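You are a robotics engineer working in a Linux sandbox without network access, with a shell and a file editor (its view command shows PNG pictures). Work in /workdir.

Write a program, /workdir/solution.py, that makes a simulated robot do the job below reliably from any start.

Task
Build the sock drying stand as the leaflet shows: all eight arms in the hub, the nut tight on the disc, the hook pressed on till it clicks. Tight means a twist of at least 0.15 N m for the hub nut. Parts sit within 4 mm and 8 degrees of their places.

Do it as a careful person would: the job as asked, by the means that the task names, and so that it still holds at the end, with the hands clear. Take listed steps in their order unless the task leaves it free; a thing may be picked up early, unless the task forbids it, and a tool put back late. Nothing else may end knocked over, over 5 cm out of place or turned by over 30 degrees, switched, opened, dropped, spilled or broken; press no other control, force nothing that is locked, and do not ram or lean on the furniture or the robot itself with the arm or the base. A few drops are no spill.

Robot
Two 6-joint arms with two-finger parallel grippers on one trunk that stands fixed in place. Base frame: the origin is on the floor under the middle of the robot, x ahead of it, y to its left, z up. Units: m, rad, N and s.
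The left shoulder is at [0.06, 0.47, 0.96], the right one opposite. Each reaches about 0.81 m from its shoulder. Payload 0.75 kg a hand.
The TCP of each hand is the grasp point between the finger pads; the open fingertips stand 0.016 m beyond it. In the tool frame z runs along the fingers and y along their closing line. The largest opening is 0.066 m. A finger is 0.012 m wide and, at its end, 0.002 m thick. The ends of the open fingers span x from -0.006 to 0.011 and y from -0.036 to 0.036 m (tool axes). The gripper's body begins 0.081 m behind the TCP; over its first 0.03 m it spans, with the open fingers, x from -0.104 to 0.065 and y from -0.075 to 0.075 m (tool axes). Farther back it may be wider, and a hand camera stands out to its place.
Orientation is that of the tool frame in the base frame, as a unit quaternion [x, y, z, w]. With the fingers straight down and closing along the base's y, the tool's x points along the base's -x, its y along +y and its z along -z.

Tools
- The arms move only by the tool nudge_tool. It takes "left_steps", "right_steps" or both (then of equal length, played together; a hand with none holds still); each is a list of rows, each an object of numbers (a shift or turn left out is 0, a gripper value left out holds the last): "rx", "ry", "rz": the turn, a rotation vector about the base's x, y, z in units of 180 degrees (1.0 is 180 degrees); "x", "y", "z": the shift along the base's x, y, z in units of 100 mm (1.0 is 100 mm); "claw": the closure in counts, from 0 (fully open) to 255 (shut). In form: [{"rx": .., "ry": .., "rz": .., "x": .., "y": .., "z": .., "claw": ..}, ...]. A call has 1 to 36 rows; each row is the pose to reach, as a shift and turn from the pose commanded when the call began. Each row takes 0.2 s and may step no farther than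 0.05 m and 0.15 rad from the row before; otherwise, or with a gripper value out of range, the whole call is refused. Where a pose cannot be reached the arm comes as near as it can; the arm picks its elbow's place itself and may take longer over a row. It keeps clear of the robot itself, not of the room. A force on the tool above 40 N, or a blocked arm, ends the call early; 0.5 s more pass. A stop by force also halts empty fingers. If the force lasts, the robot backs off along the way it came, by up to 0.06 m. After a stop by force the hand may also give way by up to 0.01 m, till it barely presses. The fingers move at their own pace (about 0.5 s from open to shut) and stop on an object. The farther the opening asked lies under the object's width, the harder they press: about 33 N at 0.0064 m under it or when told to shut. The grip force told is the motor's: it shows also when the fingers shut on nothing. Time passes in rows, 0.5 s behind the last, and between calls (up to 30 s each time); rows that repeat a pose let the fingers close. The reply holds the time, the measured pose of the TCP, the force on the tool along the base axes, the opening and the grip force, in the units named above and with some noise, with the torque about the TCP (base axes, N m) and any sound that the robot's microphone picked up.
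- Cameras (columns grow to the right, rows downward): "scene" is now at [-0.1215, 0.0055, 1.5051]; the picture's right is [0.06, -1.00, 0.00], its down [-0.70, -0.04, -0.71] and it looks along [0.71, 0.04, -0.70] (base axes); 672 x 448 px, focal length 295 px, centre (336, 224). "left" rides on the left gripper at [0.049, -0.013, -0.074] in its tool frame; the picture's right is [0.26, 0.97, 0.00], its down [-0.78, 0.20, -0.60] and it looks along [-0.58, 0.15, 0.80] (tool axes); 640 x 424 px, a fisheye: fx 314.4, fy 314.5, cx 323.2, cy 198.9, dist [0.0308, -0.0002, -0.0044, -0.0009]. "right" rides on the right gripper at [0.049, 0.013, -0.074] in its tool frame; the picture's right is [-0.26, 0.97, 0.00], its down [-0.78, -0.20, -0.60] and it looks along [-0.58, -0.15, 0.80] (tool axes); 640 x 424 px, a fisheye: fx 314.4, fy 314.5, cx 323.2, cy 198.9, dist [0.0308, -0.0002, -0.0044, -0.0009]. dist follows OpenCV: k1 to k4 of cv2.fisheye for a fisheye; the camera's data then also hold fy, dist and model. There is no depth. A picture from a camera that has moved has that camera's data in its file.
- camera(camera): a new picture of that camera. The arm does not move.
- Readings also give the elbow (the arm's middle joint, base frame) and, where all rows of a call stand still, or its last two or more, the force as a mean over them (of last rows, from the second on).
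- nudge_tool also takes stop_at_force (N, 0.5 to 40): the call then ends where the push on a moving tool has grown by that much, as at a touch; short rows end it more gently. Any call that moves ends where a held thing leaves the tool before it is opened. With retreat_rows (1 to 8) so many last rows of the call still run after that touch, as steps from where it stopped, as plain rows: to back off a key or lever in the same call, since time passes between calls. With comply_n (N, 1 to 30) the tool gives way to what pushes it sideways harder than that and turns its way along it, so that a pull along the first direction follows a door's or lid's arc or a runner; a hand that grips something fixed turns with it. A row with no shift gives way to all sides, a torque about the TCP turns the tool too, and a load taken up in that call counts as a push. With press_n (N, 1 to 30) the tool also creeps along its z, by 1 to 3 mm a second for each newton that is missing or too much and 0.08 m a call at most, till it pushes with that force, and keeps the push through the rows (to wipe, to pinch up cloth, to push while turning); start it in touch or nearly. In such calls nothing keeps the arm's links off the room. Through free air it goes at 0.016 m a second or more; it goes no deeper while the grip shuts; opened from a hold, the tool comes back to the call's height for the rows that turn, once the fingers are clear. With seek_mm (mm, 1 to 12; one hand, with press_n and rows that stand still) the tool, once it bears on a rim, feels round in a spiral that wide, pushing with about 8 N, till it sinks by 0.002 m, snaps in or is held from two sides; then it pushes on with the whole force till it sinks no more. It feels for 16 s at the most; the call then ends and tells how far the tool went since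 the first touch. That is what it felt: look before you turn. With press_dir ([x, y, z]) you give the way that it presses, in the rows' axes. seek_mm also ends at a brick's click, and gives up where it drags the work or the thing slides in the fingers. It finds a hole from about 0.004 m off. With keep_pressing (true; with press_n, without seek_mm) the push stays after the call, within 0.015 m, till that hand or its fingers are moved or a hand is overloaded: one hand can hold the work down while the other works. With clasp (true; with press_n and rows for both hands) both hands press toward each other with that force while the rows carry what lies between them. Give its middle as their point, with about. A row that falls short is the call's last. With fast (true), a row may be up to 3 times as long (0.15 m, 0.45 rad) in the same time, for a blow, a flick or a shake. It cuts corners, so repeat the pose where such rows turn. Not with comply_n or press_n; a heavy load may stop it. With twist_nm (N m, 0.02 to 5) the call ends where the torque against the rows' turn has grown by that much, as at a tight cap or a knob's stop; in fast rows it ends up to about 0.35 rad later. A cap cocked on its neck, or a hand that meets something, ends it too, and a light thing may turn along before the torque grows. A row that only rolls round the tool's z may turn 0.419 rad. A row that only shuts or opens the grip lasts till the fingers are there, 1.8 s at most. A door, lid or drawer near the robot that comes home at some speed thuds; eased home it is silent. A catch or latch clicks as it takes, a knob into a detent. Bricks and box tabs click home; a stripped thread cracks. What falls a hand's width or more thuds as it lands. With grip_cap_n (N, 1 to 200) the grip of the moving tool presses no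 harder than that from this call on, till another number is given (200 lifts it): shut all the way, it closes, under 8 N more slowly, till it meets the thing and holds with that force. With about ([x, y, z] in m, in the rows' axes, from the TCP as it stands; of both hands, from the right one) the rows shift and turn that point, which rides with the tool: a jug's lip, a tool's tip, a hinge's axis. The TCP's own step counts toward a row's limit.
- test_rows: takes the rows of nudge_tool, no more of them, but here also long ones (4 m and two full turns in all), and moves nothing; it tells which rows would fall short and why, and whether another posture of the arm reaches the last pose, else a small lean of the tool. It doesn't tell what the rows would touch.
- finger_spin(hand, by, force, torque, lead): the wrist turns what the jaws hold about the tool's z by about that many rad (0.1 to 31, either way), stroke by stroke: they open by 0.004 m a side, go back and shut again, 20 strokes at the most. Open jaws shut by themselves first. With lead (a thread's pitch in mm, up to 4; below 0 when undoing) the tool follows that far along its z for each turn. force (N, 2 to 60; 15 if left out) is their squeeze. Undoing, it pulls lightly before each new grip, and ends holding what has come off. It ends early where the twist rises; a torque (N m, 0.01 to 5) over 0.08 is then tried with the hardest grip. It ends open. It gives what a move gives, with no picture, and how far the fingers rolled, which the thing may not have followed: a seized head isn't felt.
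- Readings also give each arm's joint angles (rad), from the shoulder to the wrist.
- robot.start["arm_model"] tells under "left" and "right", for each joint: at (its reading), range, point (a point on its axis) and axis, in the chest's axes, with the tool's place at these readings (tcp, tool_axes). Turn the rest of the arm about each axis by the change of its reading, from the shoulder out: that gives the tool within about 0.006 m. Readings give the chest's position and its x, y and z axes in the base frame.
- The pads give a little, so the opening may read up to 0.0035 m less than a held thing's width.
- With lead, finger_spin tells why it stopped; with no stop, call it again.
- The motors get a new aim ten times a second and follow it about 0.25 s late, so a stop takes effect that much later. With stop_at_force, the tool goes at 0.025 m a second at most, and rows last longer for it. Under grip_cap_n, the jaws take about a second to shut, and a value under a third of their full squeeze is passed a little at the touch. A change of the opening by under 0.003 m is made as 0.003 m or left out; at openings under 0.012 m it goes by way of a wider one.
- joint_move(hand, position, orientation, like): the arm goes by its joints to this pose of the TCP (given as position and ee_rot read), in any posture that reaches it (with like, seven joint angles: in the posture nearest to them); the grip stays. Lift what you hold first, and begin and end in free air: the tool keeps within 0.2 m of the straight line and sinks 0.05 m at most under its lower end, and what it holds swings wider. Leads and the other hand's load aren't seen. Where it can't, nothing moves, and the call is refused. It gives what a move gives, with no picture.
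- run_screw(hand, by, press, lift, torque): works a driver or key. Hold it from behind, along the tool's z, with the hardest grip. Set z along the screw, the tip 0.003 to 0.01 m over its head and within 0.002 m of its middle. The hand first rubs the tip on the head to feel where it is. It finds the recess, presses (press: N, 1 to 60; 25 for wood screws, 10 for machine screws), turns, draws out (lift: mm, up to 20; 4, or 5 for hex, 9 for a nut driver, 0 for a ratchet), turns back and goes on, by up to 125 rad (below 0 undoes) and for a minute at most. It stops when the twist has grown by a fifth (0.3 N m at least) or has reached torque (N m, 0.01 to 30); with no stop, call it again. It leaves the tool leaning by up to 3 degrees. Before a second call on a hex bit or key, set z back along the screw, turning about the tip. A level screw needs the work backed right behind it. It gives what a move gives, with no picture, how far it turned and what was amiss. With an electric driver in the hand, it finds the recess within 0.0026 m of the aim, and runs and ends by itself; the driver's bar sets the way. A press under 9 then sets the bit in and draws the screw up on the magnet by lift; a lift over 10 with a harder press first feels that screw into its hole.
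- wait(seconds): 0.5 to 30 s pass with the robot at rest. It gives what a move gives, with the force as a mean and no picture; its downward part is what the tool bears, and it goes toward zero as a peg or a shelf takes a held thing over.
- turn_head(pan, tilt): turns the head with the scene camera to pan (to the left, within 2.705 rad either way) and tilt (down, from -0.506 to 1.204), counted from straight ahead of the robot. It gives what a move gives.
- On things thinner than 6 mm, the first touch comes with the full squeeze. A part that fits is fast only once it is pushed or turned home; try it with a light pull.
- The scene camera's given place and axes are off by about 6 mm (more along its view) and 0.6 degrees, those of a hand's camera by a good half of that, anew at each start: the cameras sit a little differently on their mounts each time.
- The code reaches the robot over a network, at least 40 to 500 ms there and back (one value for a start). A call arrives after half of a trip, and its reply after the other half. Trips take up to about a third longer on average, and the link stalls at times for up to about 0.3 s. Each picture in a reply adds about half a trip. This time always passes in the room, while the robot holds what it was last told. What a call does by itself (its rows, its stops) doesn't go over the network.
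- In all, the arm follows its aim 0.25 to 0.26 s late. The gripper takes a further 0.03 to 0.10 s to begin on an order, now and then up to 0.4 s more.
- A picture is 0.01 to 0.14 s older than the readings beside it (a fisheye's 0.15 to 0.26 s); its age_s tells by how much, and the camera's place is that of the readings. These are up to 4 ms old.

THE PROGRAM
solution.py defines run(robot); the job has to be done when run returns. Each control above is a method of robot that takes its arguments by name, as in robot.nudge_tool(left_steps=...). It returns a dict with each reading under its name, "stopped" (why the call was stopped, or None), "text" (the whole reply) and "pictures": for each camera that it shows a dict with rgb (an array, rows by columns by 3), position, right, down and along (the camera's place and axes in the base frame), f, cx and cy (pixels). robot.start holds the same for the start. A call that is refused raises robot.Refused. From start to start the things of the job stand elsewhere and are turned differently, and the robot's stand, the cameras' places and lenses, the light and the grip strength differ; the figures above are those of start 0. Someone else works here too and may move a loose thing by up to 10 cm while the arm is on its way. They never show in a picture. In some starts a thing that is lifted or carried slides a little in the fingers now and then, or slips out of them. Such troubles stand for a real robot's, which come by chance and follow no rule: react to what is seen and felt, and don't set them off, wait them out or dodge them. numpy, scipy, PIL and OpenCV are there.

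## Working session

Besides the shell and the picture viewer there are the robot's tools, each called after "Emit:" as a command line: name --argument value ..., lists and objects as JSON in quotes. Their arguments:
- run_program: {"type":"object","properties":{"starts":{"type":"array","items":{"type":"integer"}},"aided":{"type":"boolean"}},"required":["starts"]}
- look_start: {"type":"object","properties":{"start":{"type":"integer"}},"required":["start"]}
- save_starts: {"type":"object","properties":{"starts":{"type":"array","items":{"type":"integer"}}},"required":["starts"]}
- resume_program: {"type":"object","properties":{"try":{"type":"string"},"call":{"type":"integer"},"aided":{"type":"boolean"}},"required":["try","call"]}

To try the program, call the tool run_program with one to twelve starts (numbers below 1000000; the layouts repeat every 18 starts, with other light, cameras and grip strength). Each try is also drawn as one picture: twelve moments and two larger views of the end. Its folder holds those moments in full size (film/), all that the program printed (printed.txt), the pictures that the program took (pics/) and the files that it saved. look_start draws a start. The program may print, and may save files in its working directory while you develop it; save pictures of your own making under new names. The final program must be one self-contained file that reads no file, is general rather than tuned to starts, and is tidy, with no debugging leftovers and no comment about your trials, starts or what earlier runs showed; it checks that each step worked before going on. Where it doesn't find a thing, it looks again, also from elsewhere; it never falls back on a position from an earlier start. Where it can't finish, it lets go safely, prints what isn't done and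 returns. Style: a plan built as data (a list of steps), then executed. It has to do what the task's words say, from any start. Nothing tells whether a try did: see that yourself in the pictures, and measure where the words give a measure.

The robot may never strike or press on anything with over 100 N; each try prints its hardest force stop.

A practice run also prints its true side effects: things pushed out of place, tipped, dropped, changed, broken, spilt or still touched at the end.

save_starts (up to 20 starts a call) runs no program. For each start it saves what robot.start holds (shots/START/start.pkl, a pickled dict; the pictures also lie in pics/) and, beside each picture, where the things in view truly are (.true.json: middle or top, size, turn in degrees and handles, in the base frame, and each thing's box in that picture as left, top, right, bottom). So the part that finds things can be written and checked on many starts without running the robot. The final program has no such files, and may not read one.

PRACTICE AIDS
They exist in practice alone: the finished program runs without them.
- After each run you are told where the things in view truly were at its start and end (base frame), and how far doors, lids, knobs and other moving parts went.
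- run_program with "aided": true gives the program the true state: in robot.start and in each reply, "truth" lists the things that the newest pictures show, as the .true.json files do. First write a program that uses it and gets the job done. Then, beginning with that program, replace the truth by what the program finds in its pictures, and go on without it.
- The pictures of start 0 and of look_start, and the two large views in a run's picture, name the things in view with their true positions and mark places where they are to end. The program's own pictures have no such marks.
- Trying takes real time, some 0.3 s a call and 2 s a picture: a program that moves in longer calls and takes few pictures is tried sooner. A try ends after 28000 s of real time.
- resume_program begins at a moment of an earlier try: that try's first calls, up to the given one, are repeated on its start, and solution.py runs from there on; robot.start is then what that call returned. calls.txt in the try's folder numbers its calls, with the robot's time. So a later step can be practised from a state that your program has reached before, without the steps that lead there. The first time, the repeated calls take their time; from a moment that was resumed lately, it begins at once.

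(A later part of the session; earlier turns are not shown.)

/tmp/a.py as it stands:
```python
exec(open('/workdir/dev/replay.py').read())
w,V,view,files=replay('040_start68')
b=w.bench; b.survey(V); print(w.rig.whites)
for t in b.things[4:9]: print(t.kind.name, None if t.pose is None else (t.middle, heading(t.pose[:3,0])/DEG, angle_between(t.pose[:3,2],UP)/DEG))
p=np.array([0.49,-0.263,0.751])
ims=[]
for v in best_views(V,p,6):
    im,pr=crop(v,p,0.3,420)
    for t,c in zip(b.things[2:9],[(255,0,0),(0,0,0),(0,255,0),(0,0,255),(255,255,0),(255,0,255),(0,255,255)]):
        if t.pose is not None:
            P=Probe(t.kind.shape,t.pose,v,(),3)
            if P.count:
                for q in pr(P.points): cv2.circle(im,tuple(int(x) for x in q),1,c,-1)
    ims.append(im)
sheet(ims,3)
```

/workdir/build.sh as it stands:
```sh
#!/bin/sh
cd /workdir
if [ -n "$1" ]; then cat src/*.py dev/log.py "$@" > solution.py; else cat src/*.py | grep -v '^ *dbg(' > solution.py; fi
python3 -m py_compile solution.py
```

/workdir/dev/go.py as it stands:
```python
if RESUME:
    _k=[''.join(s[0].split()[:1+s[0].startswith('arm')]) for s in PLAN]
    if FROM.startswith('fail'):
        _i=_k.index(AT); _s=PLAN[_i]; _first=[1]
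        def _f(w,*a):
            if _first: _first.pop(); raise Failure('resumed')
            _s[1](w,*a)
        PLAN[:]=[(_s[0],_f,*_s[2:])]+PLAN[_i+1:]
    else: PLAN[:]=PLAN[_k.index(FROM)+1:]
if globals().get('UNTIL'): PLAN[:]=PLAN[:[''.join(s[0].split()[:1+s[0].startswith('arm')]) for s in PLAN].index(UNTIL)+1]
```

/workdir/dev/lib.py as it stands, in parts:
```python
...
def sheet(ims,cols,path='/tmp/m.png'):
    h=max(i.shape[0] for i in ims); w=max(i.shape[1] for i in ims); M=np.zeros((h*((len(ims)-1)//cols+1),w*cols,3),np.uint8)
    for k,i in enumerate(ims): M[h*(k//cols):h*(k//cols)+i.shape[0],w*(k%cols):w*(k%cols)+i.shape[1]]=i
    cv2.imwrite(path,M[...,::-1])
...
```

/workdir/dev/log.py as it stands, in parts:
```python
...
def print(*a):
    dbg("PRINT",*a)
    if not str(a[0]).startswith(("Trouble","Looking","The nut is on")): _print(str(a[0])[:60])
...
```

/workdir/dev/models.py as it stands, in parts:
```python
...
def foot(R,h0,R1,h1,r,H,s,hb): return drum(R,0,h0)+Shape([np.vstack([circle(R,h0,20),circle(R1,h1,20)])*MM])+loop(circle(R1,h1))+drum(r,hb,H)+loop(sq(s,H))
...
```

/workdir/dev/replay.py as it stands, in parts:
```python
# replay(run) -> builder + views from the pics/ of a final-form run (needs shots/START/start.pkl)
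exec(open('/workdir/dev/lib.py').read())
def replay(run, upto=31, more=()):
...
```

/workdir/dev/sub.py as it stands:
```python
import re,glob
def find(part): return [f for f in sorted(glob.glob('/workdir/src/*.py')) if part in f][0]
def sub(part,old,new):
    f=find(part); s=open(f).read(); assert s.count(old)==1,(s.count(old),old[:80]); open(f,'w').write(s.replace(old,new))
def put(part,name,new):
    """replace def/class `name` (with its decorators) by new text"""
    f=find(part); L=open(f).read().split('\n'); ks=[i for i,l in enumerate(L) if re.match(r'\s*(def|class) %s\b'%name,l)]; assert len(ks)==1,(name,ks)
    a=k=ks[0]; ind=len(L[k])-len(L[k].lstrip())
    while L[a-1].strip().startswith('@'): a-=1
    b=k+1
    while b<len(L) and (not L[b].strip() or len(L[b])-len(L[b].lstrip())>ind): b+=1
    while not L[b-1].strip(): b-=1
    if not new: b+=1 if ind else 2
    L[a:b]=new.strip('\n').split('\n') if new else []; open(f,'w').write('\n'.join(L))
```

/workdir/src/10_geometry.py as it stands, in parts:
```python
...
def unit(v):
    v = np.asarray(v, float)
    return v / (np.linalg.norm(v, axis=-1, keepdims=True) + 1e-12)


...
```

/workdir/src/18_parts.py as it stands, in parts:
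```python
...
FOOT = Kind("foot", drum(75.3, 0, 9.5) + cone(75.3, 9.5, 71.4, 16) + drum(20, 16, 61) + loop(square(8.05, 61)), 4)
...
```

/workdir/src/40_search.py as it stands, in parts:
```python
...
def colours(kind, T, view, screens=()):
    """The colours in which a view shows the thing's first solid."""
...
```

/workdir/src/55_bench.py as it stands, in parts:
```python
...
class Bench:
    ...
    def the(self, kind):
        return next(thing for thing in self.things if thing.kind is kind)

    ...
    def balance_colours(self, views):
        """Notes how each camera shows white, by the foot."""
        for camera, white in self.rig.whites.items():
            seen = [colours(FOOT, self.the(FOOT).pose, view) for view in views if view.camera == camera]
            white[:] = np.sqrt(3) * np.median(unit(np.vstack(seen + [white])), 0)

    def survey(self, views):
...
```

Emit:
save_starts --starts '[1000,1001,1002,1003,1004,1005,1006,1007,1008,1009,1010,1011,1012,1013,1014,1015,1016,1017,1018,1019]'

```text
shots/1000: start.pkl, pics/000_scene.true.json, pics/000_right.true.json, pics/000_left.true.json
shots/1001: start.pkl, pics/000_scene.true.json, pics/000_right.true.json, pics/000_left.true.json
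shots/1002: start.pkl, pics/000_scene.true.json, pics/000_right.true.json, pics/000_left.true.json
shots/1003: start.pkl, pics/000_scene.true.json, pics/000_right.true.json, pics/000_left.true.json
shots/1004: start.pkl, pics/000_scene.true.json, pics/000_right.true.json, pics/000_left.true.json
shots/1005: start.pkl, pics/000_scene.true.json, pics/000_right.true.json, pics/000_left.true.json
shots/1006: start.pkl, pics/000_scene.true.json, pics/000_right.true.json, pics/000_left.true.json
shots/1007: start.pkl, pics/000_scene.true.json, pics/000_right.true.json, pics/000_left.true.json
shots/1008: start.pkl, pics/000_scene.true.json, pics/000_right.true.json, pics/000_left.true.json
shots/1009: start.pkl, pics/000_scene.true.json, pics/000_right.true.json, pics/000_left.true.json
shots/1010: start.pkl, pics/000_scene.true.json, pics/000_right.true.json, pics/000_left.true.json
shots/1011: start.pkl, pics/000_scene.true.json, pics/000_right.true.json, pics/000_left.true.json
shots/1012: start.pkl, pics/000_scene.true.json, pics/000_right.true.json, pics/000_left.true.json
shots/1013: start.pkl, pics/000_scene.true.json, pics/000_right.true.json, pics/000_left.true.json
shots/1014: start.pkl, pics/000_scene.true.json, pics/000_right.true.json, pics/000_left.true.json
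shots/1015: start.pkl, pics/000_scene.true.json, pics/000_right.true.json, pics/000_left.true.json
shots/1016: start.pkl, pics/000_scene.true.json, pics/000_right.true.json, pics/000_left.true.json
shots/1017: start.pkl, pics/000_scene.true.json, pics/000_right.true.json, pics/000_left.true.json
shots/1018: start.pkl, pics/000_scene.true.json, pics/000_right.true.json, pics/000_left.true.json
shots/1019: start.pkl, pics/000_scene.true.json, pics/000_right.true.json, pics/000_left.true.json
```

Emit:
save_starts --starts '[1020,1021,1022,1023,1024,1025,1026,1027,1028,1029,1030,1031,1032,1033,1034,1035,1036,1037,1038,1039]'

```text
shots/1020: start.pkl, pics/000_scene.true.json, pics/000_right.true.json, pics/000_left.true.json
shots/1021: start.pkl, pics/000_scene.true.json, pics/000_right.true.json, pics/000_left.true.json
shots/1022: start.pkl, pics/000_scene.true.json, pics/000_right.true.json, pics/000_left.true.json
shots/1023: start.pkl, pics/000_scene.true.json, pics/000_right.true.json, pics/000_left.true.json
shots/1024: start.pkl, pics/000_scene.true.json, pics/000_right.true.json, pics/000_left.true.json
shots/1025: start.pkl, pics/000_scene.true.json, pics/000_right.true.json, pics/000_left.true.json
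shots/1026: start.pkl, pics/000_scene.true.json, pics/000_right.true.json, pics/000_left.true.json
shots/1027: start.pkl, pics/000_scene.true.json, pics/000_right.true.json, pics/000_left.true.json
shots/1028: start.pkl, pics/000_scene.true.json, pics/000_right.true.json, pics/000_left.true.json
shots/1029: start.pkl, pics/000_scene.true.json, pics/000_right.true.json, pics/000_left.true.json
shots/1030: start.pkl, pics/000_scene.true.json, pics/000_right.true.json, pics/000_left.true.json
shots/1031: start.pkl, pics/000_scene.true.json, pics/000_right.true.json, pics/000_left.true.json
shots/1032: start.pkl, pics/000_scene.true.json, pics/000_right.true.json, pics/000_left.true.json
shots/1033: start.pkl, pics/000_scene.true.json, pics/000_right.true.json, pics/000_left.true.json
shots/1034: start.pkl, pics/000_scene.true.json, pics/000_right.true.json, pics/000_left.true.json
shots/1035: start.pkl, pics/000_scene.true.json, pics/000_right.true.json, pics/000_left.true.json
shots/1036: start.pkl, pics/000_scene.true.json, pics/000_right.true.json, pics/000_left.true.json
shots/1037: start.pkl, pics/000_scene.true.json, pics/000_right.true.json, pics/000_left.true.json
shots/1038: start.pkl, pics/000_scene.true.json, pics/000_right.true.json, pics/000_left.true.json
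shots/1039: start.pkl, pics/000_scene.true.json, pics/000_right.true.json, pics/000_left.true.json
```

Emit:
save_starts --starts '[1040,1041,1042,1043,1044,1045,1046,1047,1048,1049,1050,1051,1052,1053,1054,1055,1056,1057,1058,1059]'

```text
shots/1040: start.pkl, pics/000_scene.true.json, pics/000_right.true.json, pics/000_left.true.json
shots/1041: start.pkl, pics/000_scene.true.json, pics/000_right.true.json, pics/000_left.true.json
shots/1042: start.pkl, pics/000_scene.true.json, pics/000_right.true.json, pics/000_left.true.json
shots/1043: start.pkl, pics/000_scene.true.json, pics/000_right.true.json, pics/000_left.true.json
shots/1044: start.pkl, pics/000_scene.true.json, pics/000_right.true.json, pics/000_left.true.json
shots/1045: start.pkl, pics/000_scene.true.json, pics/000_right.true.json, pics/000_left.true.json
shots/1046: start.pkl, pics/000_scene.true.json, pics/000_right.true.json, pics/000_left.true.json
shots/1047: start.pkl, pics/000_scene.true.json, pics/000_right.true.json, pics/000_left.true.json
shots/1048: start.pkl, pics/000_scene.true.json, pics/000_right.true.json, pics/000_left.true.json
shots/1049: start.pkl, pics/000_scene.true.json, pics/000_right.true.json, pics/000_left.true.json
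shots/1050: start.pkl, pics/000_scene.true.json, pics/000_right.true.json, pics/000_left.true.json
shots/1051: start.pkl, pics/000_scene.true.json, pics/000_right.true.json, pics/000_left.true.json
shots/1052: start.pkl, pics/000_scene.true.json, pics/000_right.true.json, pics/000_left.true.json
shots/1053: start.pkl, pics/000_scene.true.json, pics/000_right.true.json, pics/000_left.true.json
shots/1054: start.pkl, pics/000_scene.true.json, pics/000_right.true.json, pics/000_left.true.json
shots/1055: start.pkl, pics/000_scene.true.json, pics/000_right.true.json, pics/000_left.true.json
shots/1056: start.pkl, pics/000_scene.true.json, pics/000_right.true.json, pics/000_left.true.json
shots/1057: start.pkl, pics/000_scene.true.json, pics/000_right.true.json, pics/000_left.true.json
shots/1058: start.pkl, pics/000_scene.true.json, pics/000_right.true.json, pics/000_left.true.json
shots/1059: start.pkl, pics/000_scene.true.json, pics/000_right.true.json, pics/000_left.true.json
```

Emit:
save_starts --starts '[1060,1061,1062,1063,1064,1065,1066,1067,1068,1069,1070,1071,1072,1073,1074,1075,1076,1077,1078,1079]'

```text
shots/1060: start.pkl, pics/000_scene.true.json, pics/000_right.true.json, pics/000_left.true.json
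shots/1061: start.pkl, pics/000_scene.true.json, pics/000_right.true.json, pics/000_left.true.json
shots/1062: start.pkl, pics/000_scene.true.json, pics/000_right.true.json, pics/000_left.true.json
shots/1063: start.pkl, pics/000_scene.true.json, pics/000_right.true.json, pics/000_left.true.json
shots/1064: start.pkl, pics/000_scene.true.json, pics/000_right.true.json, pics/000_left.true.json
shots/1065: start.pkl, pics/000_scene.true.json, pics/000_right.true.json, pics/000_left.true.json
shots/1066: start.pkl, pics/000_scene.true.json, pics/000_right.true.json, pics/000_left.true.json
shots/1067: start.pkl, pics/000_scene.true.json, pics/000_right.true.json, pics/000_left.true.json
shots/1068: start.pkl, pics/000_scene.true.json, pics/000_right.true.json, pics/000_left.true.json
shots/1069: start.pkl, pics/000_scene.true.json, pics/000_right.true.json, pics/000_left.true.json
shots/1070: start.pkl, pics/000_scene.true.json, pics/000_right.true.json, pics/000_left.true.json
shots/1071: start.pkl, pics/000_scene.true.json, pics/000_right.true.json, pics/000_left.true.json
shots/1072: start.pkl, pics/000_scene.true.json, pics/000_right.true.json, pics/000_left.true.json
shots/1073: start.pkl, pics/000_scene.true.json, pics/000_right.true.json, pics/000_left.true.json
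shots/1074: start.pkl, pics/000_scene.true.json, pics/000_right.true.json, pics/000_left.true.json
shots/1075: start.pkl, pics/000_scene.true.json, pics/000_right.true.json, pics/000_left.true.json
shots/1076: start.pkl, pics/000_scene.true.json, pics/000_right.true.json, pics/000_left.true.json
shots/1077: start.pkl, pics/000_scene.true.json, pics/000_right.true.json, pics/000_left.true.json
shots/1078: start.pkl, pics/000_scene.true.json, pics/000_right.true.json, pics/000_left.true.json
shots/1079: start.pkl, pics/000_scene.true.json, pics/000_right.true.json, pics/000_left.true.json
```

Emit:
save_starts --starts '[1080,1081,1082,1083,1084,1085,1086,1087,1088,1089,1090,1091,1092,1093,1094,1095,1096,1097,1098,1099]'

```text
shots/1080: start.pkl, pics/000_scene.true.json, pics/000_right.true.json, pics/000_left.true.json
shots/1081: start.pkl, pics/000_scene.true.json, pics/000_right.true.json, pics/000_left.true.json
shots/1082: start.pkl, pics/000_scene.true.json, pics/000_right.true.json, pics/000_left.true.json
shots/1083: start.pkl, pics/000_scene.true.json, pics/000_right.true.json, pics/000_left.true.json
shots/1084: start.pkl, pics/000_scene.true.json, pics/000_right.true.json, pics/000_left.true.json
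shots/1085: start.pkl, pics/000_scene.true.json, pics/000_right.true.json, pics/000_left.true.json
shots/1086: start.pkl, pics/000_scene.true.json, pics/000_right.true.json, pics/000_left.true.json
shots/1087: start.pkl, pics/000_scene.true.json, pics/000_right.true.json, pics/000_left.true.json
shots/1088: start.pkl, pics/000_scene.true.json, pics/000_right.true.json, pics/000_left.true.json
shots/1089: start.pkl, pics/000_scene.true.json, pics/000_right.true.json, pics/000_left.true.json
shots/1090: start.pkl, pics/000_scene.true.json, pics/000_right.true.json, pics/000_left.true.json
shots/1091: start.pkl, pics/000_scene.true.json, pics/000_right.true.json, pics/000_left.true.json
shots/1092: start.pkl, pics/000_scene.true.json, pics/000_right.true.json, pics/000_left.true.json
shots/1093: start.pkl, pics/000_scene.true.json, pics/000_right.true.json, pics/000_left.true.json
shots/1094: start.pkl, pics/000_scene.true.json, pics/000_right.true.json, pics/000_left.true.json
shots/1095: start.pkl, pics/000_scene.true.json, pics/000_right.true.json, pics/000_left.true.json
shots/1096: start.pkl, pics/000_scene.true.json, pics/000_right.true.json, pics/000_left.true.json
shots/1097: start.pkl, pics/000_scene.true.json, pics/000_right.true.json, pics/000_left.true.json
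shots/1098: start.pkl, pics/000_scene.true.json, pics/000_right.true.json, pics/000_left.true.json
shots/1099: start.pkl, pics/000_scene.true.json, pics/000_right.true.json, pics/000_left.true.json
```

```bash
cd /workdir; cat > dev/cams.py <<'EOF'
import glob,cv2,numpy as np,os,pickle,json
rows={}
def measure(f):
    im=cv2.imread(f)[...,::-1].astype(np.float32); c=im[20:-20,100:-100]; g=c.mean(2)
    k=np.array([[1,-2,1],[-2,4,-2],[1,-2,1]],np.float32)
    noise=np.percentile(np.abs(g-cv2.GaussianBlur(g,(0,0),1.2)),35)/0.45
    def grad(s):
        b=cv2.GaussianBlur(g,(0,0),s); return np.hypot(cv2.Sobel(b,5,1,0),cv2.Sobel(b,5,0,1))
    a,b=grad(0.5),grad(2.0); m=b>np.percentile(b,99); sharp=np.percentile(a[m]/b[m],80)
    return dict(mean=g.mean(),top=np.percentile(g,98),sat=np.mean(c.min(2)>246),noise=noise,sharp=sharp,gr=c[...,1].mean()/c[...,0].mean(),br=c[...,2].mean()/c[...,0].mean())
ran={}
for d in glob.glob('runs/*_start*'):
    n=int(d.split('start')[1].split('_')[0]) 
    if 27<=int(d[5:8]) and os.path.exists(d+'/pics/000_scene.png') and os.path.exists(d+'/pics/000_left.png'): ran.setdefault(n,d)
S={**{int(d[6:]):d for d in glob.glob('shots/1???')},**ran}
R={(n,c):measure(f'{d}/pics/000_{c}.png') for n,d in S.items() for c in ('left','right')}
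for key in ('mean','top','sat','noise','sharp','gr','br'):
    o=sorted(R,key=lambda k:R[k][key]); f=lambda k:f'{k[0]}{k[1][0]}:{R[k][key]:.2f}'
    print(key,'med %.2f'%R[o[len(o)//2]][key],'\n  low',*map(f,o[:9]),'\n  high',*map(f,o[::-1][:9]))
pickle.dump((S,R),open('/tmp/cams.pkl','wb'))
EOF
python3 dev/cams.py
```

```text
mean med 122.16 
  low 42l:54.13 0l:56.44 1046l:65.36 1086l:66.34 1062l:66.56 1022l:71.27 1058l:72.27 51l:77.60 33l:77.83 
  high 1031r:177.14 1028r:174.01 1050r:172.25 1069r:168.99 73r:168.07 46r:167.31 1026r:165.22 1000r:164.07 1005r:163.98
top med 211.33 
  low 42l:149.00 0l:150.00 36l:150.67 38l:155.67 1017l:158.00 54l:158.33 43l:160.67 1024l:163.00 1046l:165.67 
  high 73r:255.00 0r:255.00 1077l:255.00 1031r:255.00 1028r:255.00 1050r:255.00 56l:254.67 1044r:254.33 1047l:254.33
sat med 0.00 
  low 1096l:0.00 1096r:0.00 1039l:0.00 1039r:0.00 1009l:0.00 1009r:0.00 1095l:0.00 1095r:0.00 1073l:0.00 
  high 1028r:0.20 73r:0.15 1031r:0.13 1050r:0.12 0r:0.11 1077l:0.07 1047l:0.06 56l:0.04 1044r:0.04
noise med 1.23 
  low 35r:0.65 61r:0.66 38r:0.66 1024r:0.68 1004r:0.68 42l:0.69 1078r:0.69 1014r:0.70 1084r:0.71 
  high 1011l:2.49 1091l:2.42 1056l:2.41 1025l:2.39 1095r:2.38 1091r:2.32 1073r:2.32 56r:2.32 1040l:2.31
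sharp med 2.10 
  low 1043r:1.72 1044r:1.72 1085r:1.73 58l:1.73 43r:1.75 74l:1.75 1084r:1.75 1019r:1.76 1062r:1.76 
  high 1074l:2.47 1030r:2.47 1023r:2.45 58r:2.45 8r:2.44 1017l:2.43 32r:2.42 1051l:2.42 1013l:2.42
gr med 0.96 
  low 1026l:0.76 33l:0.76 1008l:0.77 1062l:0.80 1058l:0.80 1086l:0.80 14l:0.80 0l:0.81 1063l:0.81 
  high 68r:1.19 1026r:1.13 67r:1.09 37l:1.08 1066r:1.07 1091l:1.06 1069r:1.05 43r:1.05 1081l:1.04
br med 0.87 
  low 33l:0.61 1026l:0.61 1008l:0.62 1058l:0.65 72l:0.66 1086l:0.66 14l:0.66 1062l:0.66 1063l:0.67 
  high 68r:1.21 1026r:1.14 67r:1.09 37l:1.05 1069r:1.04 1066r:1.03 1097l:1.02 43r:0.99 1068r:0.99
```

```bash
cd /workdir && python3 - <<'EOF'
exec(open('dev/lib.py').read())
ims=[]
for n,c in ((1028,'right'),(1031,'right'),(1050,'right'),(1044,'right'),(1026,'right'),(1091,'left')):
    im=cv2.imread(f'shots/{n}/pics/000_{c}.png')[...,::-1].copy(); cv2.putText(im,str(n),(200,30),0,1,(255,0,255),2); ims.append(im[:,60:-60])
sheet(ims,3)
EOF
./build.sh dev/go.py; cat dev/sum.py
```

```text
import sys,glob,re
for d in sorted(glob.glob(f'/workdir/runs/{sys.argv[1]}*')):
    try: T=open(d+'/dbg.txt').read()
    except OSError: continue
    out=[]
    for blk in re.split(r'\] STEP ',T)[1:]:
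        n=blk.split('\n')[0].split(); n=''.join(n[:1+(n[0]=='arm')]).replace('arm','a')
        seq=''.join({'feel':'f','push':'p','PRINT':'!','stroke':'s','press':'P','relay':'R','search':'S','wider':'w','drag':'d','CRASH':'XXX'}.get((l.split('] ')+[''])[1].split()[0] if len((l.split('] ')+[''])[1].split()) else '','') for l in blk.split('\n'))
        out.append(n+':'+re.sub(r'(.)\1+',lambda m:m.group(1)+str(len(m.group(0))),seq))
    print(d[14:],' '.join(out[1:-1]),'wall',T.split()[-1][:4])
```

View /tmp/m.png

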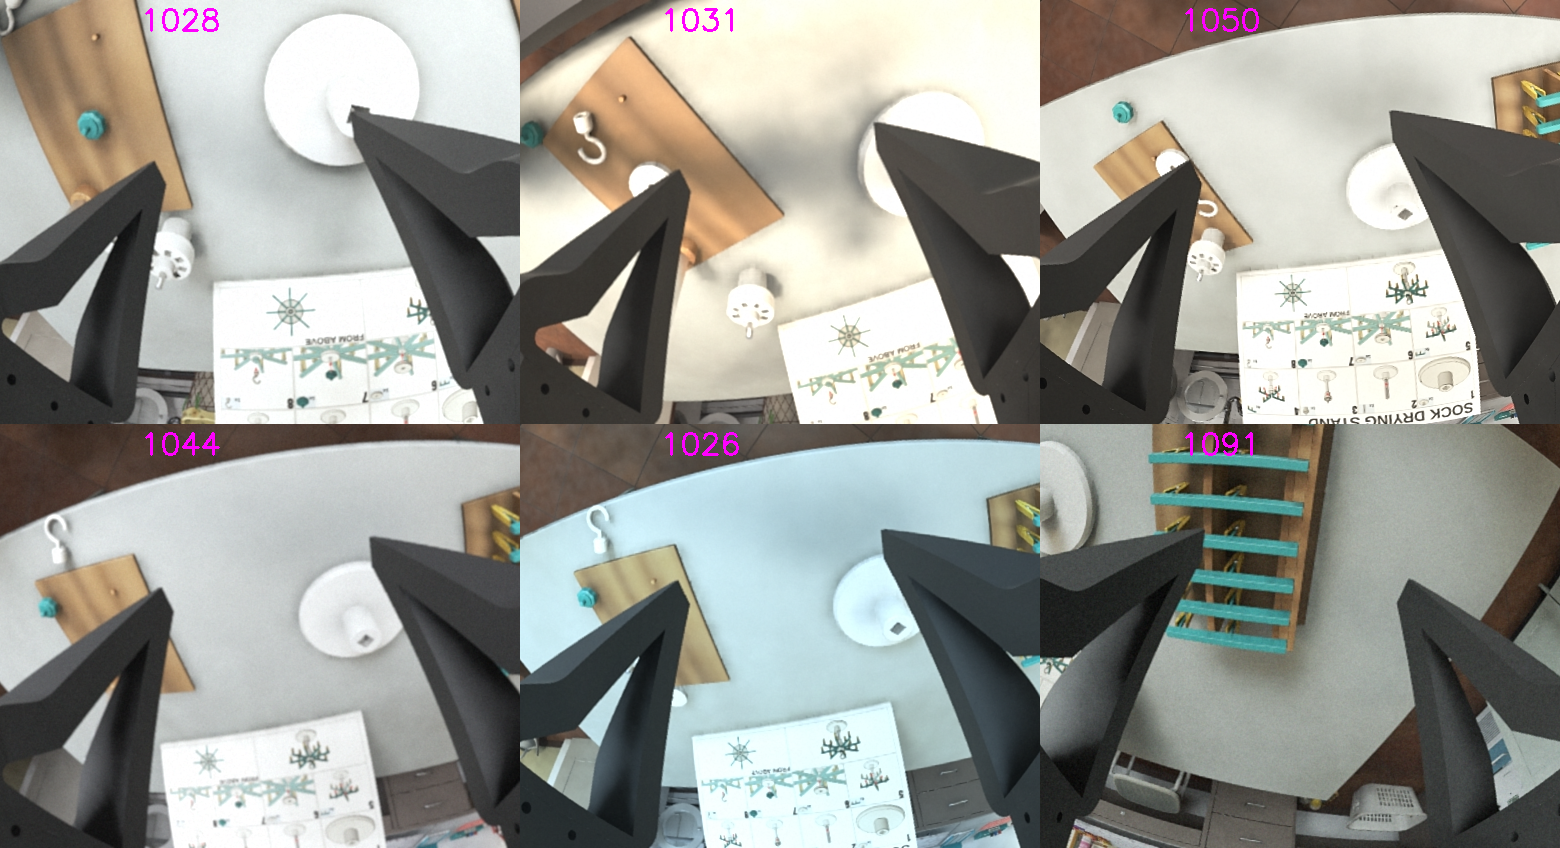

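```bash
cd /workdir && cat > /tmp/e.py <<'EOF'
exec(open('dev/sub.py').read())
sub('55_bench','''        """Notes how each camera shows white, by the foot."""
        for camera, white in self.rig.whites.items():
            seen = [colours(FOOT, self.the(FOOT).pose, view) for view in views if view.camera == camera]
            white[:] = np.sqrt(3) * np.median(unit(np.vstack(seen + [white])), 0)
''','''        """Notes how each camera shows white: as the foot, where that is not overexposed."""
        for camera, white in self.rig.whites.items():
            seen = np.vstack([white] + [colours(FOOT, self.the(FOOT).pose, view) for view in views if view.camera == camera])
            white[:] = np.sqrt(3) * np.median(unit(seen[seen.max(1) < 250]), 0)
''')
EOF
python3 /tmp/e.py; python3 /tmp/a.py | grep -E "scene|search"; ./build.sh dev/go.py
```

```text
   search foot m 0.51 s 561 493.2   7.1 738.4 0.51
   search full rack m 0.56 s 3256 516.2 250.0 736.9 0.56
   search hub board m 0.52 s 498 461.0 -321.4 737.7 0.52
   search leaflet m 0.70 s 578 873.2 -126.9 740.0 0.70
   search hub m 0.61 s 495 305.8 -253.0 738.7 0.61
   search disc m 0.74 s 230 491.3 -260.9 746.3 0.74
   search nut m 0.41 s 114 616.3 -332.1 738.2 0.41
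   search hook m 0.80 s 212 562.2 -237.7 756.4 0.80
{'scene': array([1.0333, 1.0142, 0.951 ]), 'right': array([0.8659, 1.0357, 1.0869]), 'left': array([1.012 , 1.0162, 0.9724])}
```

Emit:
run_program --starts '[68,1026,1028,1031,1044,1050,1091]'

```text
start 68: the program ran to its end; ended at 1088 s after 709 calls; force stops 0; side effects: none; picture: runs/047_start68/film.png
truly, at the start (base frame, m): sock stand foot middle [0.494, 0.004, 0.768], turned 47.0 degrees; square pole middle [0.544, -0.379, 0.821], turned -97.0 degrees; sock stand hub middle [0.305, -0.255, 0.786], turned -11.0 degrees; peg arm middle [0.393, 0.269, 0.782], turned -98.0 degrees; peg arm middle [0.429, 0.264, 0.782], turned -98.0 degrees; peg arm middle [0.465, 0.259, 0.782], turned -98.0 degrees; peg arm middle [0.5, 0.253, 0.782], turned -98.0 degrees; peg arm middle [0.536, 0.248, 0.782], turned -98.0 degrees; peg arm middle [0.572, 0.243, 0.782], turned -98.0 degrees; peg arm middle [0.607, 0.238, 0.782], turned -98.0 degrees; peg arm middle [0.643, 0.232, 0.782], turned -98.0 degrees; locking disc middle [0.49, -0.263, 0.751], turned 36.0 degrees; hub nut middle [0.614, -0.335, 0.752], turned 73.0 degrees; sock stand hook middle [0.56, -0.271, 0.752], turned -3.0 degrees; arm board middle [0.518, 0.247, 0.769], turned -98.0 degrees; hub board middle [0.46, -0.324, 0.752], turned -97.0 degrees
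truly, at the end (base frame, m): sock stand foot middle [0.369, 0.034, 0.768], turned 51.0 degrees; square pole middle [0.369, 0.034, 0.829], turned -129.0 degrees; sock stand hub middle [0.369, 0.034, 0.914], turned -129.0 degrees; peg arm middle [0.288, 0.027, 0.91], turned -175.0 degrees; peg arm middle [0.363, 0.115, 0.91], turned 94.0 degrees; peg arm middle [0.375, -0.047, 0.91], turned -86.0 degrees; peg arm middle [0.307, 0.087, 0.91], turned 139.0 degrees; peg arm middle [0.422, 0.096, 0.91], turned 49.0 degrees; peg arm middle [0.45, 0.041, 0.91], turned 5.0 degrees; peg arm middle [0.316, -0.028, 0.91], turned -131.0 degrees; peg arm middle [0.43, -0.019, 0.91], turned -41.0 degrees; locking disc middle [0.369, 0.034, 0.946], turned 144.0 degrees; hub nut middle [0.369, 0.034, 0.966], turned 89.0 degrees; sock stand hook middle [0.368, 0.034, 1.001], turned -171.0 degrees
The stand is built.

start 1026: the program ran to its end; ended at 1233 s after 701 calls; force stops 0; side effects: none; picture: runs/047_start1026/film.png
truly, at the start (base frame, m): sock stand foot middle [0.56, 0.007, 0.775], turned 132.0 degrees; square pole middle [0.603, -0.385, 0.827], turned -96.0 degrees; sock stand hub middle [0.504, -0.329, 0.801], turned 64.0 degrees; peg arm middle [0.436, 0.251, 0.788], turned -82.0 degrees; peg arm middle [0.471, 0.257, 0.788], turned -82.0 degrees; peg arm middle [0.507, 0.262, 0.788], turned -82.0 degrees; peg arm middle [0.543, 0.267, 0.788], turned -82.0 degrees; peg arm middle [0.578, 0.272, 0.788], turned -82.0 degrees; peg arm middle [0.614, 0.278, 0.788], turned -82.0 degrees; peg arm middle [0.649, 0.283, 0.788], turned -82.0 degrees; peg arm middle [0.685, 0.288, 0.788], turned -82.0 degrees; locking disc middle [0.667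, -0.381, 0.749], turned 37.0 degrees; hub nut middle [0.426, -0.396, 0.767], turned 64.0 degrees; sock stand hook middle [0.344, -0.323, 0.751], turned -111.0 degrees; hub board middle [0.518, -0.331, 0.758], turned -96.0 degrees
truly, at the end (base frame, m): sock stand foot middle [0.39, 0.067, 0.775], turned 143.0 degrees; square pole middle [0.39, 0.067, 0.835], turned -37.0 degrees; sock stand hub middle [0.39, 0.067, 0.921], turned 143.0 degrees; peg arm middle [0.309, 0.056, 0.916], turned -173.0 degrees; peg arm middle [0.38, 0.148, 0.916], turned 97.0 degrees; peg arm middle [0.326, 0.118, 0.916], turned 141.0 degrees; peg arm middle [0.44, 0.131, 0.916], turned 52.0 degrees; peg arm middle [0.399, -0.014, 0.916], turned -84.0 degrees; peg arm middle [0.471, 0.078, 0.916], turned 7.0 degrees; peg arm middle [0.339, 0.003, 0.916], turned -129.0 degrees; peg arm middle [0.454, 0.017, 0.916], turned -38.0 degrees; locking disc middle [0.39, 0.067, 0.953], turned 118.0 degrees; hub nut middle [0.39, 0.067, 0.973], turned 167.0 degrees; sock stand hook middle [0.389, 0.067, 1.008], turned 176.0 degrees
The stand is built.

start 1028: the program ran to its end; ended at 1260 s after 745 calls; force stops 0; side effects: none; picture: runs/047_start1028/film.png
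truly, at the start (base frame, m): sock stand foot middle [0.437, -0.096, 0.767], turned 158.0 degrees; square pole middle [0.483, -0.408, 0.82], turned -96.0 degrees; sock stand hub middle [0.562, -0.318, 0.785], turned -78.0 degrees; peg arm middle [0.33, 0.186, 0.781], turned -70.0 degrees; peg arm middle [0.364, 0.198, 0.781], turned -70.0 degrees; peg arm middle [0.398, 0.21, 0.781], turned -70.0 degrees; peg arm middle [0.432, 0.222, 0.781], turned -70.0 degrees; peg arm middle [0.466, 0.234, 0.781], turned -70.0 degrees; peg arm middle [0.5, 0.246, 0.781], turned -70.0 degrees; peg arm middle [0.534, 0.259, 0.781], turned -70.0 degrees; peg arm middle [0.568, 0.271, 0.781], turned -70.0 degrees; locking disc middle [0.558, -0.417, 0.742], turned -85.0 degrees; hub nut middle [0.398, -0.346, 0.759], turned 164.0 degrees; sock stand hook middle [0.244, -0.402, 0.743], turned 21.0 degrees; arm board middle [0.45, 0.224, 0.768], turned -70.0 degrees; hub board middle [0.398, -0.354, 0.751], turned -96.0 degrees
truly, at the end (base frame, m): sock stand foot middle [0.3, 0.005, 0.767], turned 147.0 degrees; square pole middle [0.3, 0.005, 0.828], turned 58.0 degrees; sock stand hub middle [0.3, 0.005, 0.913], turned -32.0 degrees; peg arm middle [0.221, -0.012, 0.909], turned -168.0 degrees; peg arm middle [0.284, 0.084, 0.909], turned 101.0 degrees; peg arm middle [0.38, 0.021, 0.909], turned 11.0 degrees; peg arm middle [0.316, -0.075, 0.909], turned -80.0 degrees; peg arm middle [0.254, -0.062, 0.909], turned -125.0 degrees; peg arm middle [0.233, 0.05, 0.909], turned 146.0 degrees; peg arm middle [0.345, 0.072, 0.909], turned 56.0 degrees; peg arm middle [0.368, -0.04, 0.909], turned -34.0 degrees; locking disc middle [0.301, 0.004, 0.946], turned 1.0 degrees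; hub nut middle [0.3, 0.005, 0.965], turned -71.0 degrees; sock stand hook middle [0.3, 0.004, 1.001], turned -141.0 degrees; hub board middle [0.396, -0.355, 0.751], turned -97.0 degrees
The stand is built.

start 1031: the program ran to its end; ended at 1283 s after 695 calls; force stops 0; side effects: none; picture: runs/047_start1031/film.png
truly, at the start (base frame, m): sock stand foot middle [0.409, 0.17, 0.77], turned 23.0 degrees; square pole middle [0.453, -0.13, 0.822], turned -70.0 degrees; sock stand hub middle [0.538, -0.067, 0.788], turned 47.0 degrees; peg arm middle [0.233, 0.452, 0.783], turned -82.0 degrees; peg arm middle [0.269, 0.457, 0.783], turned -82.0 degrees; peg arm middle [0.304, 0.462, 0.783], turned -82.0 degrees; peg arm middle [0.34, 0.468, 0.783], turned -82.0 degrees; peg arm middle [0.375, 0.473, 0.783], turned -82.0 degrees; peg arm middle [0.411, 0.478, 0.783], turned -82.0 degrees; peg arm middle [0.447, 0.483, 0.783], turned -82.0 degrees; peg arm middle [0.482, 0.489, 0.783], turned -82.0 degrees; locking disc middle [0.359, -0.121, 0.752], turned -139.0 degrees; hub nut middle [0.25, -0.243, 0.755], turned 100.0 degrees; sock stand hook middle [0.286, -0.167, 0.754], turned 71.0 degrees; hub board middle [0.353, -0.118, 0.753], turned -70.0 degrees; arm board middle [0.358, 0.466, 0.77], turned -82.0 degrees
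truly, at the end (base frame, m): sock stand foot middle [0.409, 0.17, 0.77], turned 23.0 degrees; square pole middle [0.409, 0.17, 0.83], turned 23.0 degrees; sock stand hub middle [0.409, 0.17, 0.916], turned 114.0 degrees; peg arm middle [0.378, 0.245, 0.911], turned 112.0 degrees; peg arm middle [0.334, 0.138, 0.911], turned -158.0 degrees; peg arm middle [0.334, 0.201, 0.911], turned 157.0 degrees; peg arm middle [0.484, 0.138, 0.911], turned -23.0 degrees; peg arm middle [0.377, 0.095, 0.911], turned -113.0 degrees; peg arm middle [0.44, 0.245, 0.911], turned 67.0 degrees; peg arm middle [0.44, 0.094, 0.911], turned -68.0 degrees; peg arm middle [0.484, 0.201, 0.911], turned 22.0 degrees; locking disc middle [0.409, 0.169, 0.948], turned 159.0 degrees; hub nut middle [0.409, 0.17, 0.967], turned -4.0 degrees; sock stand hook middle [0.409, 0.17, 1.003], turned 140.0 degrees; arm board middle [0.357, 0.466, 0.77], turned -81.0 degrees
The arm has slipped.
The stand is built.

start 1044: the program ran to its end; ended at 1070 s after 683 calls; force stops 0; side effects: none; picture: runs/047_start1044/film.png
truly, at the start (base frame, m): sock stand foot middle [0.56, 0.007, 0.773], turned 132.0 degrees; square pole middle [0.603, -0.385, 0.826], turned -96.0 degrees; sock stand hub middle [0.504, -0.329, 0.799], turned 64.0 degrees; peg arm middle [0.436, 0.251, 0.787], turned -82.0 degrees; peg arm middle [0.471, 0.257, 0.787], turned -82.0 degrees; peg arm middle [0.507, 0.262, 0.787], turned -82.0 degrees; peg arm middle [0.543, 0.267, 0.787], turned -82.0 degrees; peg arm middle [0.578, 0.272, 0.787], turned -82.0 degrees; peg arm middle [0.614, 0.278, 0.787], turned -82.0 degrees; peg arm middle [0.649, 0.283, 0.787], turned -82.0 degrees; peg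 arm middle [0.685, 0.288, 0.787], turned -82.0 degrees; locking disc middle [0.667, -0.381, 0.748], turned 37.0 degrees; hub nut middle [0.426, -0.396, 0.765], turned 64.0 degrees; sock stand hook middle [0.344, -0.323, 0.749], turned -111.0 degrees; hub board middle [0.518, -0.331, 0.757], turned -96.0 degrees; arm board middle [0.561, 0.266, 0.774], turned -82.0 degrees
truly, at the end (base frame, m): sock stand foot middle [0.428, 0.052, 0.773], turned 141.0 degrees; square pole middle [0.428, 0.052, 0.834], turned -39.0 degrees; sock stand hub middle [0.429, 0.052, 0.919], turned 51.0 degrees; peg arm middle [0.347, 0.045, 0.915], turned -176.0 degrees; peg arm middle [0.421, 0.133, 0.915], turned 96.0 degrees; peg arm middle [0.481, 0.114, 0.915], turned 50.0 degrees; peg arm middle [0.366, 0.104, 0.915], turned 140.0 degrees; peg arm middle [0.435, -0.029, 0.915], turned -86.0 degrees; peg arm middle [0.51, 0.059, 0.915], turned 4.0 degrees; peg arm middle [0.49, -0.002, 0.914], turned -42.0 degrees; peg arm middle [0.375, -0.009, 0.915], turned -132.0 degrees; locking disc middle [0.429, 0.052, 0.951], turned 112.0 degrees; hub nut middle [0.429, 0.052, 0.971], turned -26.0 degrees; sock stand hook middle [0.428, 0.052, 1.006], turned 178.0 degrees
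The stand is built.

start 1050: the program ran to its end; ended at 1246 s after 734 calls; force stops 0; side effects: none; picture: runs/047_start1050/film.png
truly, at the start (base frame, m): sock stand foot middle [0.571, -0.045, 0.77], turned -134.0 degrees; square pole middle [0.638, -0.422, 0.822], turned -77.0 degrees; sock stand hub middle [0.615, -0.351, 0.796], turned -104.0 degrees; peg arm middle [0.417, 0.183, 0.783], turned -80.0 degrees; peg arm middle [0.452, 0.189, 0.783], turned -80.0 degrees; peg arm middle [0.488, 0.195, 0.783], turned -80.0 degrees; peg arm middle [0.523, 0.202, 0.783], turned -80.0 degrees; peg arm middle [0.559, 0.208, 0.783], turned -80.0 degrees; peg arm middle [0.594, 0.214, 0.783], turned -80.0 degrees; peg arm middle [0.629, 0.221, 0.783], turned -80.0 degrees; peg arm middle [0.665, 0.227, 0.783], turned -80.0 degrees; locking disc middle [0.468, -0.353, 0.752], turned 155.0 degrees; hub nut middle [0.369, -0.394, 0.754], turned -21.0 degrees; sock stand hook middle [0.54, -0.337, 0.754], turned 108.0 degrees; arm board middle [0.542, 0.201, 0.77], turned -80.0 degrees
truly, at the end (base frame, m): sock stand foot middle [0.369, 0.0, 0.77], turned -126.0 degrees; square pole middle [0.369, 0.0, 0.83], turned -36.0 degrees; sock stand hub middle [0.369, 0.0, 0.916], turned -36.0 degrees; peg arm middle [0.288, -0.012, 0.911], turned -172.0 degrees; peg arm middle [0.418, 0.065, 0.912], turned 53.0 degrees; peg arm middle [0.358, 0.08, 0.911], turned 97.0 degrees; peg arm middle [0.303, 0.048, 0.912], turned 143.0 degrees; peg arm middle [0.38, -0.081, 0.912], turned -82.0 degrees; peg arm middle [0.449, 0.01, 0.911], turned 7.0 degrees; peg arm middle [0.433, -0.049, 0.911], turned -38.0 degrees; peg arm middle [0.32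, -0.065, 0.912], turned -127.0 degrees; locking disc middle [0.368, 0.0, 0.948], turned 7.0 degrees; hub nut middle [0.369, 0.0, 0.968], turned 142.0 degrees; sock stand hook middle [0.368, -0.001, 1.003], turned -148.0 degrees
The stand is built.

start 1091: the program ran to its end; ended at 1072 s after 707 calls; force stops 0; side effects: none; picture: runs/047_start1091/film.png
truly, at the start (base frame, m): sock stand foot middle [0.486, 0.056, 0.773], turned 100.0 degrees; square pole middle [0.511, -0.359, 0.826], turned -88.0 degrees; sock stand hub middle [0.3, -0.486, 0.772], turned 165.0 degrees; peg arm middle [0.323, 0.284, 0.787], turned -81.0 degrees; peg arm middle [0.359, 0.29, 0.787], turned -81.0 degrees; peg arm middle [0.394, 0.295, 0.787], turned -81.0 degrees; peg arm middle [0.43, 0.301, 0.787], turned -81.0 degrees; peg arm middle [0.465, 0.307, 0.787], turned -81.0 degrees; peg arm middle [0.501, 0.313, 0.787], turned -81.0 degrees; peg arm middle [0.536, 0.319, 0.787], turned -81.0 degrees; peg arm middle [0.572, 0.325, 0.787], turned -81.0 degrees; locking disc middle [0.413, -0.279, 0.756], turned 35.0 degrees; hub nut middle [0.595, -0.289, 0.757], turned -44.0 degrees; sock stand hook middle [0.294, -0.29, 0.757], turned 3.0 degrees; arm board middle [0.448, 0.3, 0.774], turned -81.0 degrees; hub board middle [0.419, -0.317, 0.757], turned -88.0 degrees
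truly, at the end (base frame, m): sock stand foot middle [0.35, 0.039, 0.773], turned 104.0 degrees; square pole middle [0.35, 0.039, 0.834], turned -76.0 degrees; sock stand hub middle [0.35, 0.039, 0.919], turned -76.0 degrees; peg arm middle [0.271, 0.02, 0.915], turned -167.0 degrees; peg arm middle [0.332, 0.118, 0.915], turned 102.0 degrees; peg arm middle [0.368, -0.041, 0.915], turned -78.0 degrees; peg arm middle [0.429, 0.059, 0.915], turned 14.0 degrees; peg arm middle [0.306, -0.03, 0.915], turned -123.0 degrees; peg arm middle [0.282, 0.082, 0.915], turned 147.0 degrees; peg arm middle [0.42, -0.004, 0.915], turned -31.0 degrees; peg arm middle [0.393, 0.107, 0.915], turned 57.0 degrees; locking disc middle [0.35, 0.038, 0.951], turned -61.0 degrees; hub nut middle [0.35, 0.039, 0.971], turned -54.0 degrees; sock stand hook middle [0.35, 0.038, 1.007], turned -167.0 degrees
The stand is built.
```

```bash
cd /workdir; python3 dev/sum.py 047; for r in runs/047_*; do echo "== $r"; grep -E "PRINT|heard|CRASH" $r/dbg.txt | cut -c1-150; grep -E "refit [a-z]+ m 0\.([012].|3[0-3])" $r/dbg.txt | cut -c1-60 | head -8; done
```

```text
047_start1026 place:d4 pole:f7p3 hub:f2p3 order: a1:f5p2w a2:f17!f4p2 a3:f3p a4:f2p a5:wf4p3 a6:f4p2 a7:Rwf2p2 a8:f3p2 disc:f4p2 nut:!Swf2ps13! hook:wf3p2P6 wall 1811
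047_start1028 place:!Sd8! pole:f3p3 hub:f3p2 order: a1:f3p a2:f4p2 a3:f4p2 a4:f4p a5:wf5p2 a6:f2p a7:f2p2 a8:f6p2 disc:f3p2 nut:f3ps13! hook:Rw2f4pP6 wall 1818
047_start1031 place: pole:wf5p4 hub:f4p4 order: a1:wf4pw a2:wf3p2 a3:f4p a4:f4p a5:f6p2 a6:!2Sf4p2 a7:wf5p2w a8:f3p2 disc:f4p nut:Rwf5ps13! hook:wf3pP7 wall 1856
047_start1044 place:d4 pole:f4p6 hub:f4p3 order: a1:f2p a2:f3p a3:f3p a4:f5p a5:Rwf3p2 a6:f2p a7:f4p2 a8:fpw disc:wf2p nut:Swf3s13! hook:f3pP6 wall 1627
047_start1050 place:d6 pole:f2p3 hub:wf2p3 order: a1:f2p2w a2:wf5p2 a3:f5p2 a4:f3p a5:Rwf4p4 a6:f8p2 a7:wf3p2 a8:fp2 disc:f4p3 nut:!Sf5s13! hook:Rwf2p5P7 wall 1843
047_start1091 place:d4 pole:f17!f3p3 hub:wf3p2 order: a1:w2f4p2 a2:f2p2 a3:f10p a4:f2p a5:f3p2 a6:wf3p2 a7:w2f5p a8:fp disc:w2f4p2 nut:w2f6s13! hook:f3pP7 wall 1639
047_start68 place:d3 pole:f9p7 hub:f2p2 order: a1:f2p a2:wf6p2 a3:f5p2 a4:f2p2 a5:f2p2 a6:f3p a7:f3p2 a8:f13p2 disc:f3p2 nut:wf5ps13! hook:f2pP6 wall 1627
== runs/047_start1026
[226 v61 416s] PRINT Trouble with 'arm 2 into the hub': the arm does not find its way in.
[468 v118 838s] PRINT Trouble with 'nut tight on the disc': the nut is not where it was.
[643 v131 1124s] PRINT The nut is on the disc, with a twist of about 0.45 N m.
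[695 v140 1219s]    TEXT ['heard: snap']
[701 v140 1233s] PRINT The stand is built.
[468 v118 838s]    refit nut m 0.02 s 5   1.0  -1.9  -0.7  -
[474 v121 848s]    refit nut m 0.03 s 9   0.3  -3.4  -7.7 11
== runs/047_start1028
[70 v31 137s] PRINT Trouble with 'place the foot': the foot is not where it was.
[154 v46 280s] PRINT Trouble with 'place the foot': the foot does not slide to its place.
[692 v137 1161s] PRINT The nut is on the disc, with a twist of about 0.37 N m.
[739 v146 1247s]    TEXT ['heard: snap']
[745 v146 1259s] PRINT The stand is built.
[70 v31 137s]    refit foot m 0.10 s 27   8.1  -6.5  -0.2 -1
[76 v34 147s]    refit foot m 0.02 s 19  -1.6  -2.5   0.3  1
[706 v140 1196s]    refit hook m 0.31 s 51  -1.1   0.9  -0.4
== runs/047_start1031
[310 v83 596s] PRINT Trouble with 'arm 6 into the hub': stopped in row 7 (left hand): the held thing left the tool; the commanded pose is now the meas
[312 v83 598s] PRINT The arm has slipped.
[642 v127 1178s] PRINT The nut is on the disc, with a twist of about 0.33 N m.
[689 v136 1272s]    TEXT ['heard: snap']
[695 v136 1283s] PRINT The stand is built.
[318 v86 606s]    refit arm m 0.33 s 132  -4.7   2.4   1.4  
[318 v86 606s]    refit arm m 0.02 s 14  -1.9  -0.3  -0.9  -
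[318 v86 606s]    refit arm m 0.02 s 13   2.2   2.6  -2.0  -
[318 v86 606s]    refit arm m 0.02 s 9   0.5   1.2  -0.2  -7
[318 v86 606s]    refit arm m 0.02 s 7  -1.3   1.4  -1.4 -17
[318 v86 606s]    refit arm m 0.00 s 1   1.2  -0.9   0.3  -5
[318 v86 606s]    refit arm m 0.28 s 138  -1.5   2.6  -1.0  
[476 v120 912s]    refit nut m 0.32 s 55   0.4   0.6  -0.1  
== runs/047_start1044
[629 v126 972s] PRINT The nut is on the disc, with a twist of about 0.32 N m.
[677 v135 1058s]    TEXT ['heard: snap']
[683 v135 1070s] PRINT The stand is built.
[163 v49 286s]    refit pole m 0.00 s 0   0.0   0.0   0.0   
== runs/047_start1050
[459 v116 809s] PRINT Trouble with 'nut tight on the disc': the nut is not where it was.
[660 v129 1118s] PRINT The nut is on the disc, with a twist of about 0.38 N m.
[728 v140 1233s]    TEXT ['heard: snap']
[734 v140 1246s] PRINT The stand is built.
[459 v116 809s]    refit nut m 0.00 s 1  -1.7  -0.5  -0.0   
[465 v119 818s]    refit nut m 0.00 s 1   0.1   0.6   0.1  -
== runs/047_start1091
[125 v38 202s] PRINT Trouble with 'pole into the foot': the pole does not find its way in.
[653 v128 984s] PRINT The nut is on the disc, with a twist of about 0.45 N m.
[701 v137 1060s]    TEXT ['heard: snap']
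[707 v137 1072s] PRINT The stand is built.
== runs/047_start68
[659 v123 999s] PRINT The nut is on the disc, with a twist of about 0.41 N m.
[703 v132 1075s]    TEXT ['heard: snap']
[709 v132 1088s] PRINT The stand is built.
[86 v33 151s]    refit pole m 0.31 s 52  -0.3  -0.6  -0.0  -
[165 v49 286s]    refit pole m 0.00 s 0   0.0   0.0   0.0   
```

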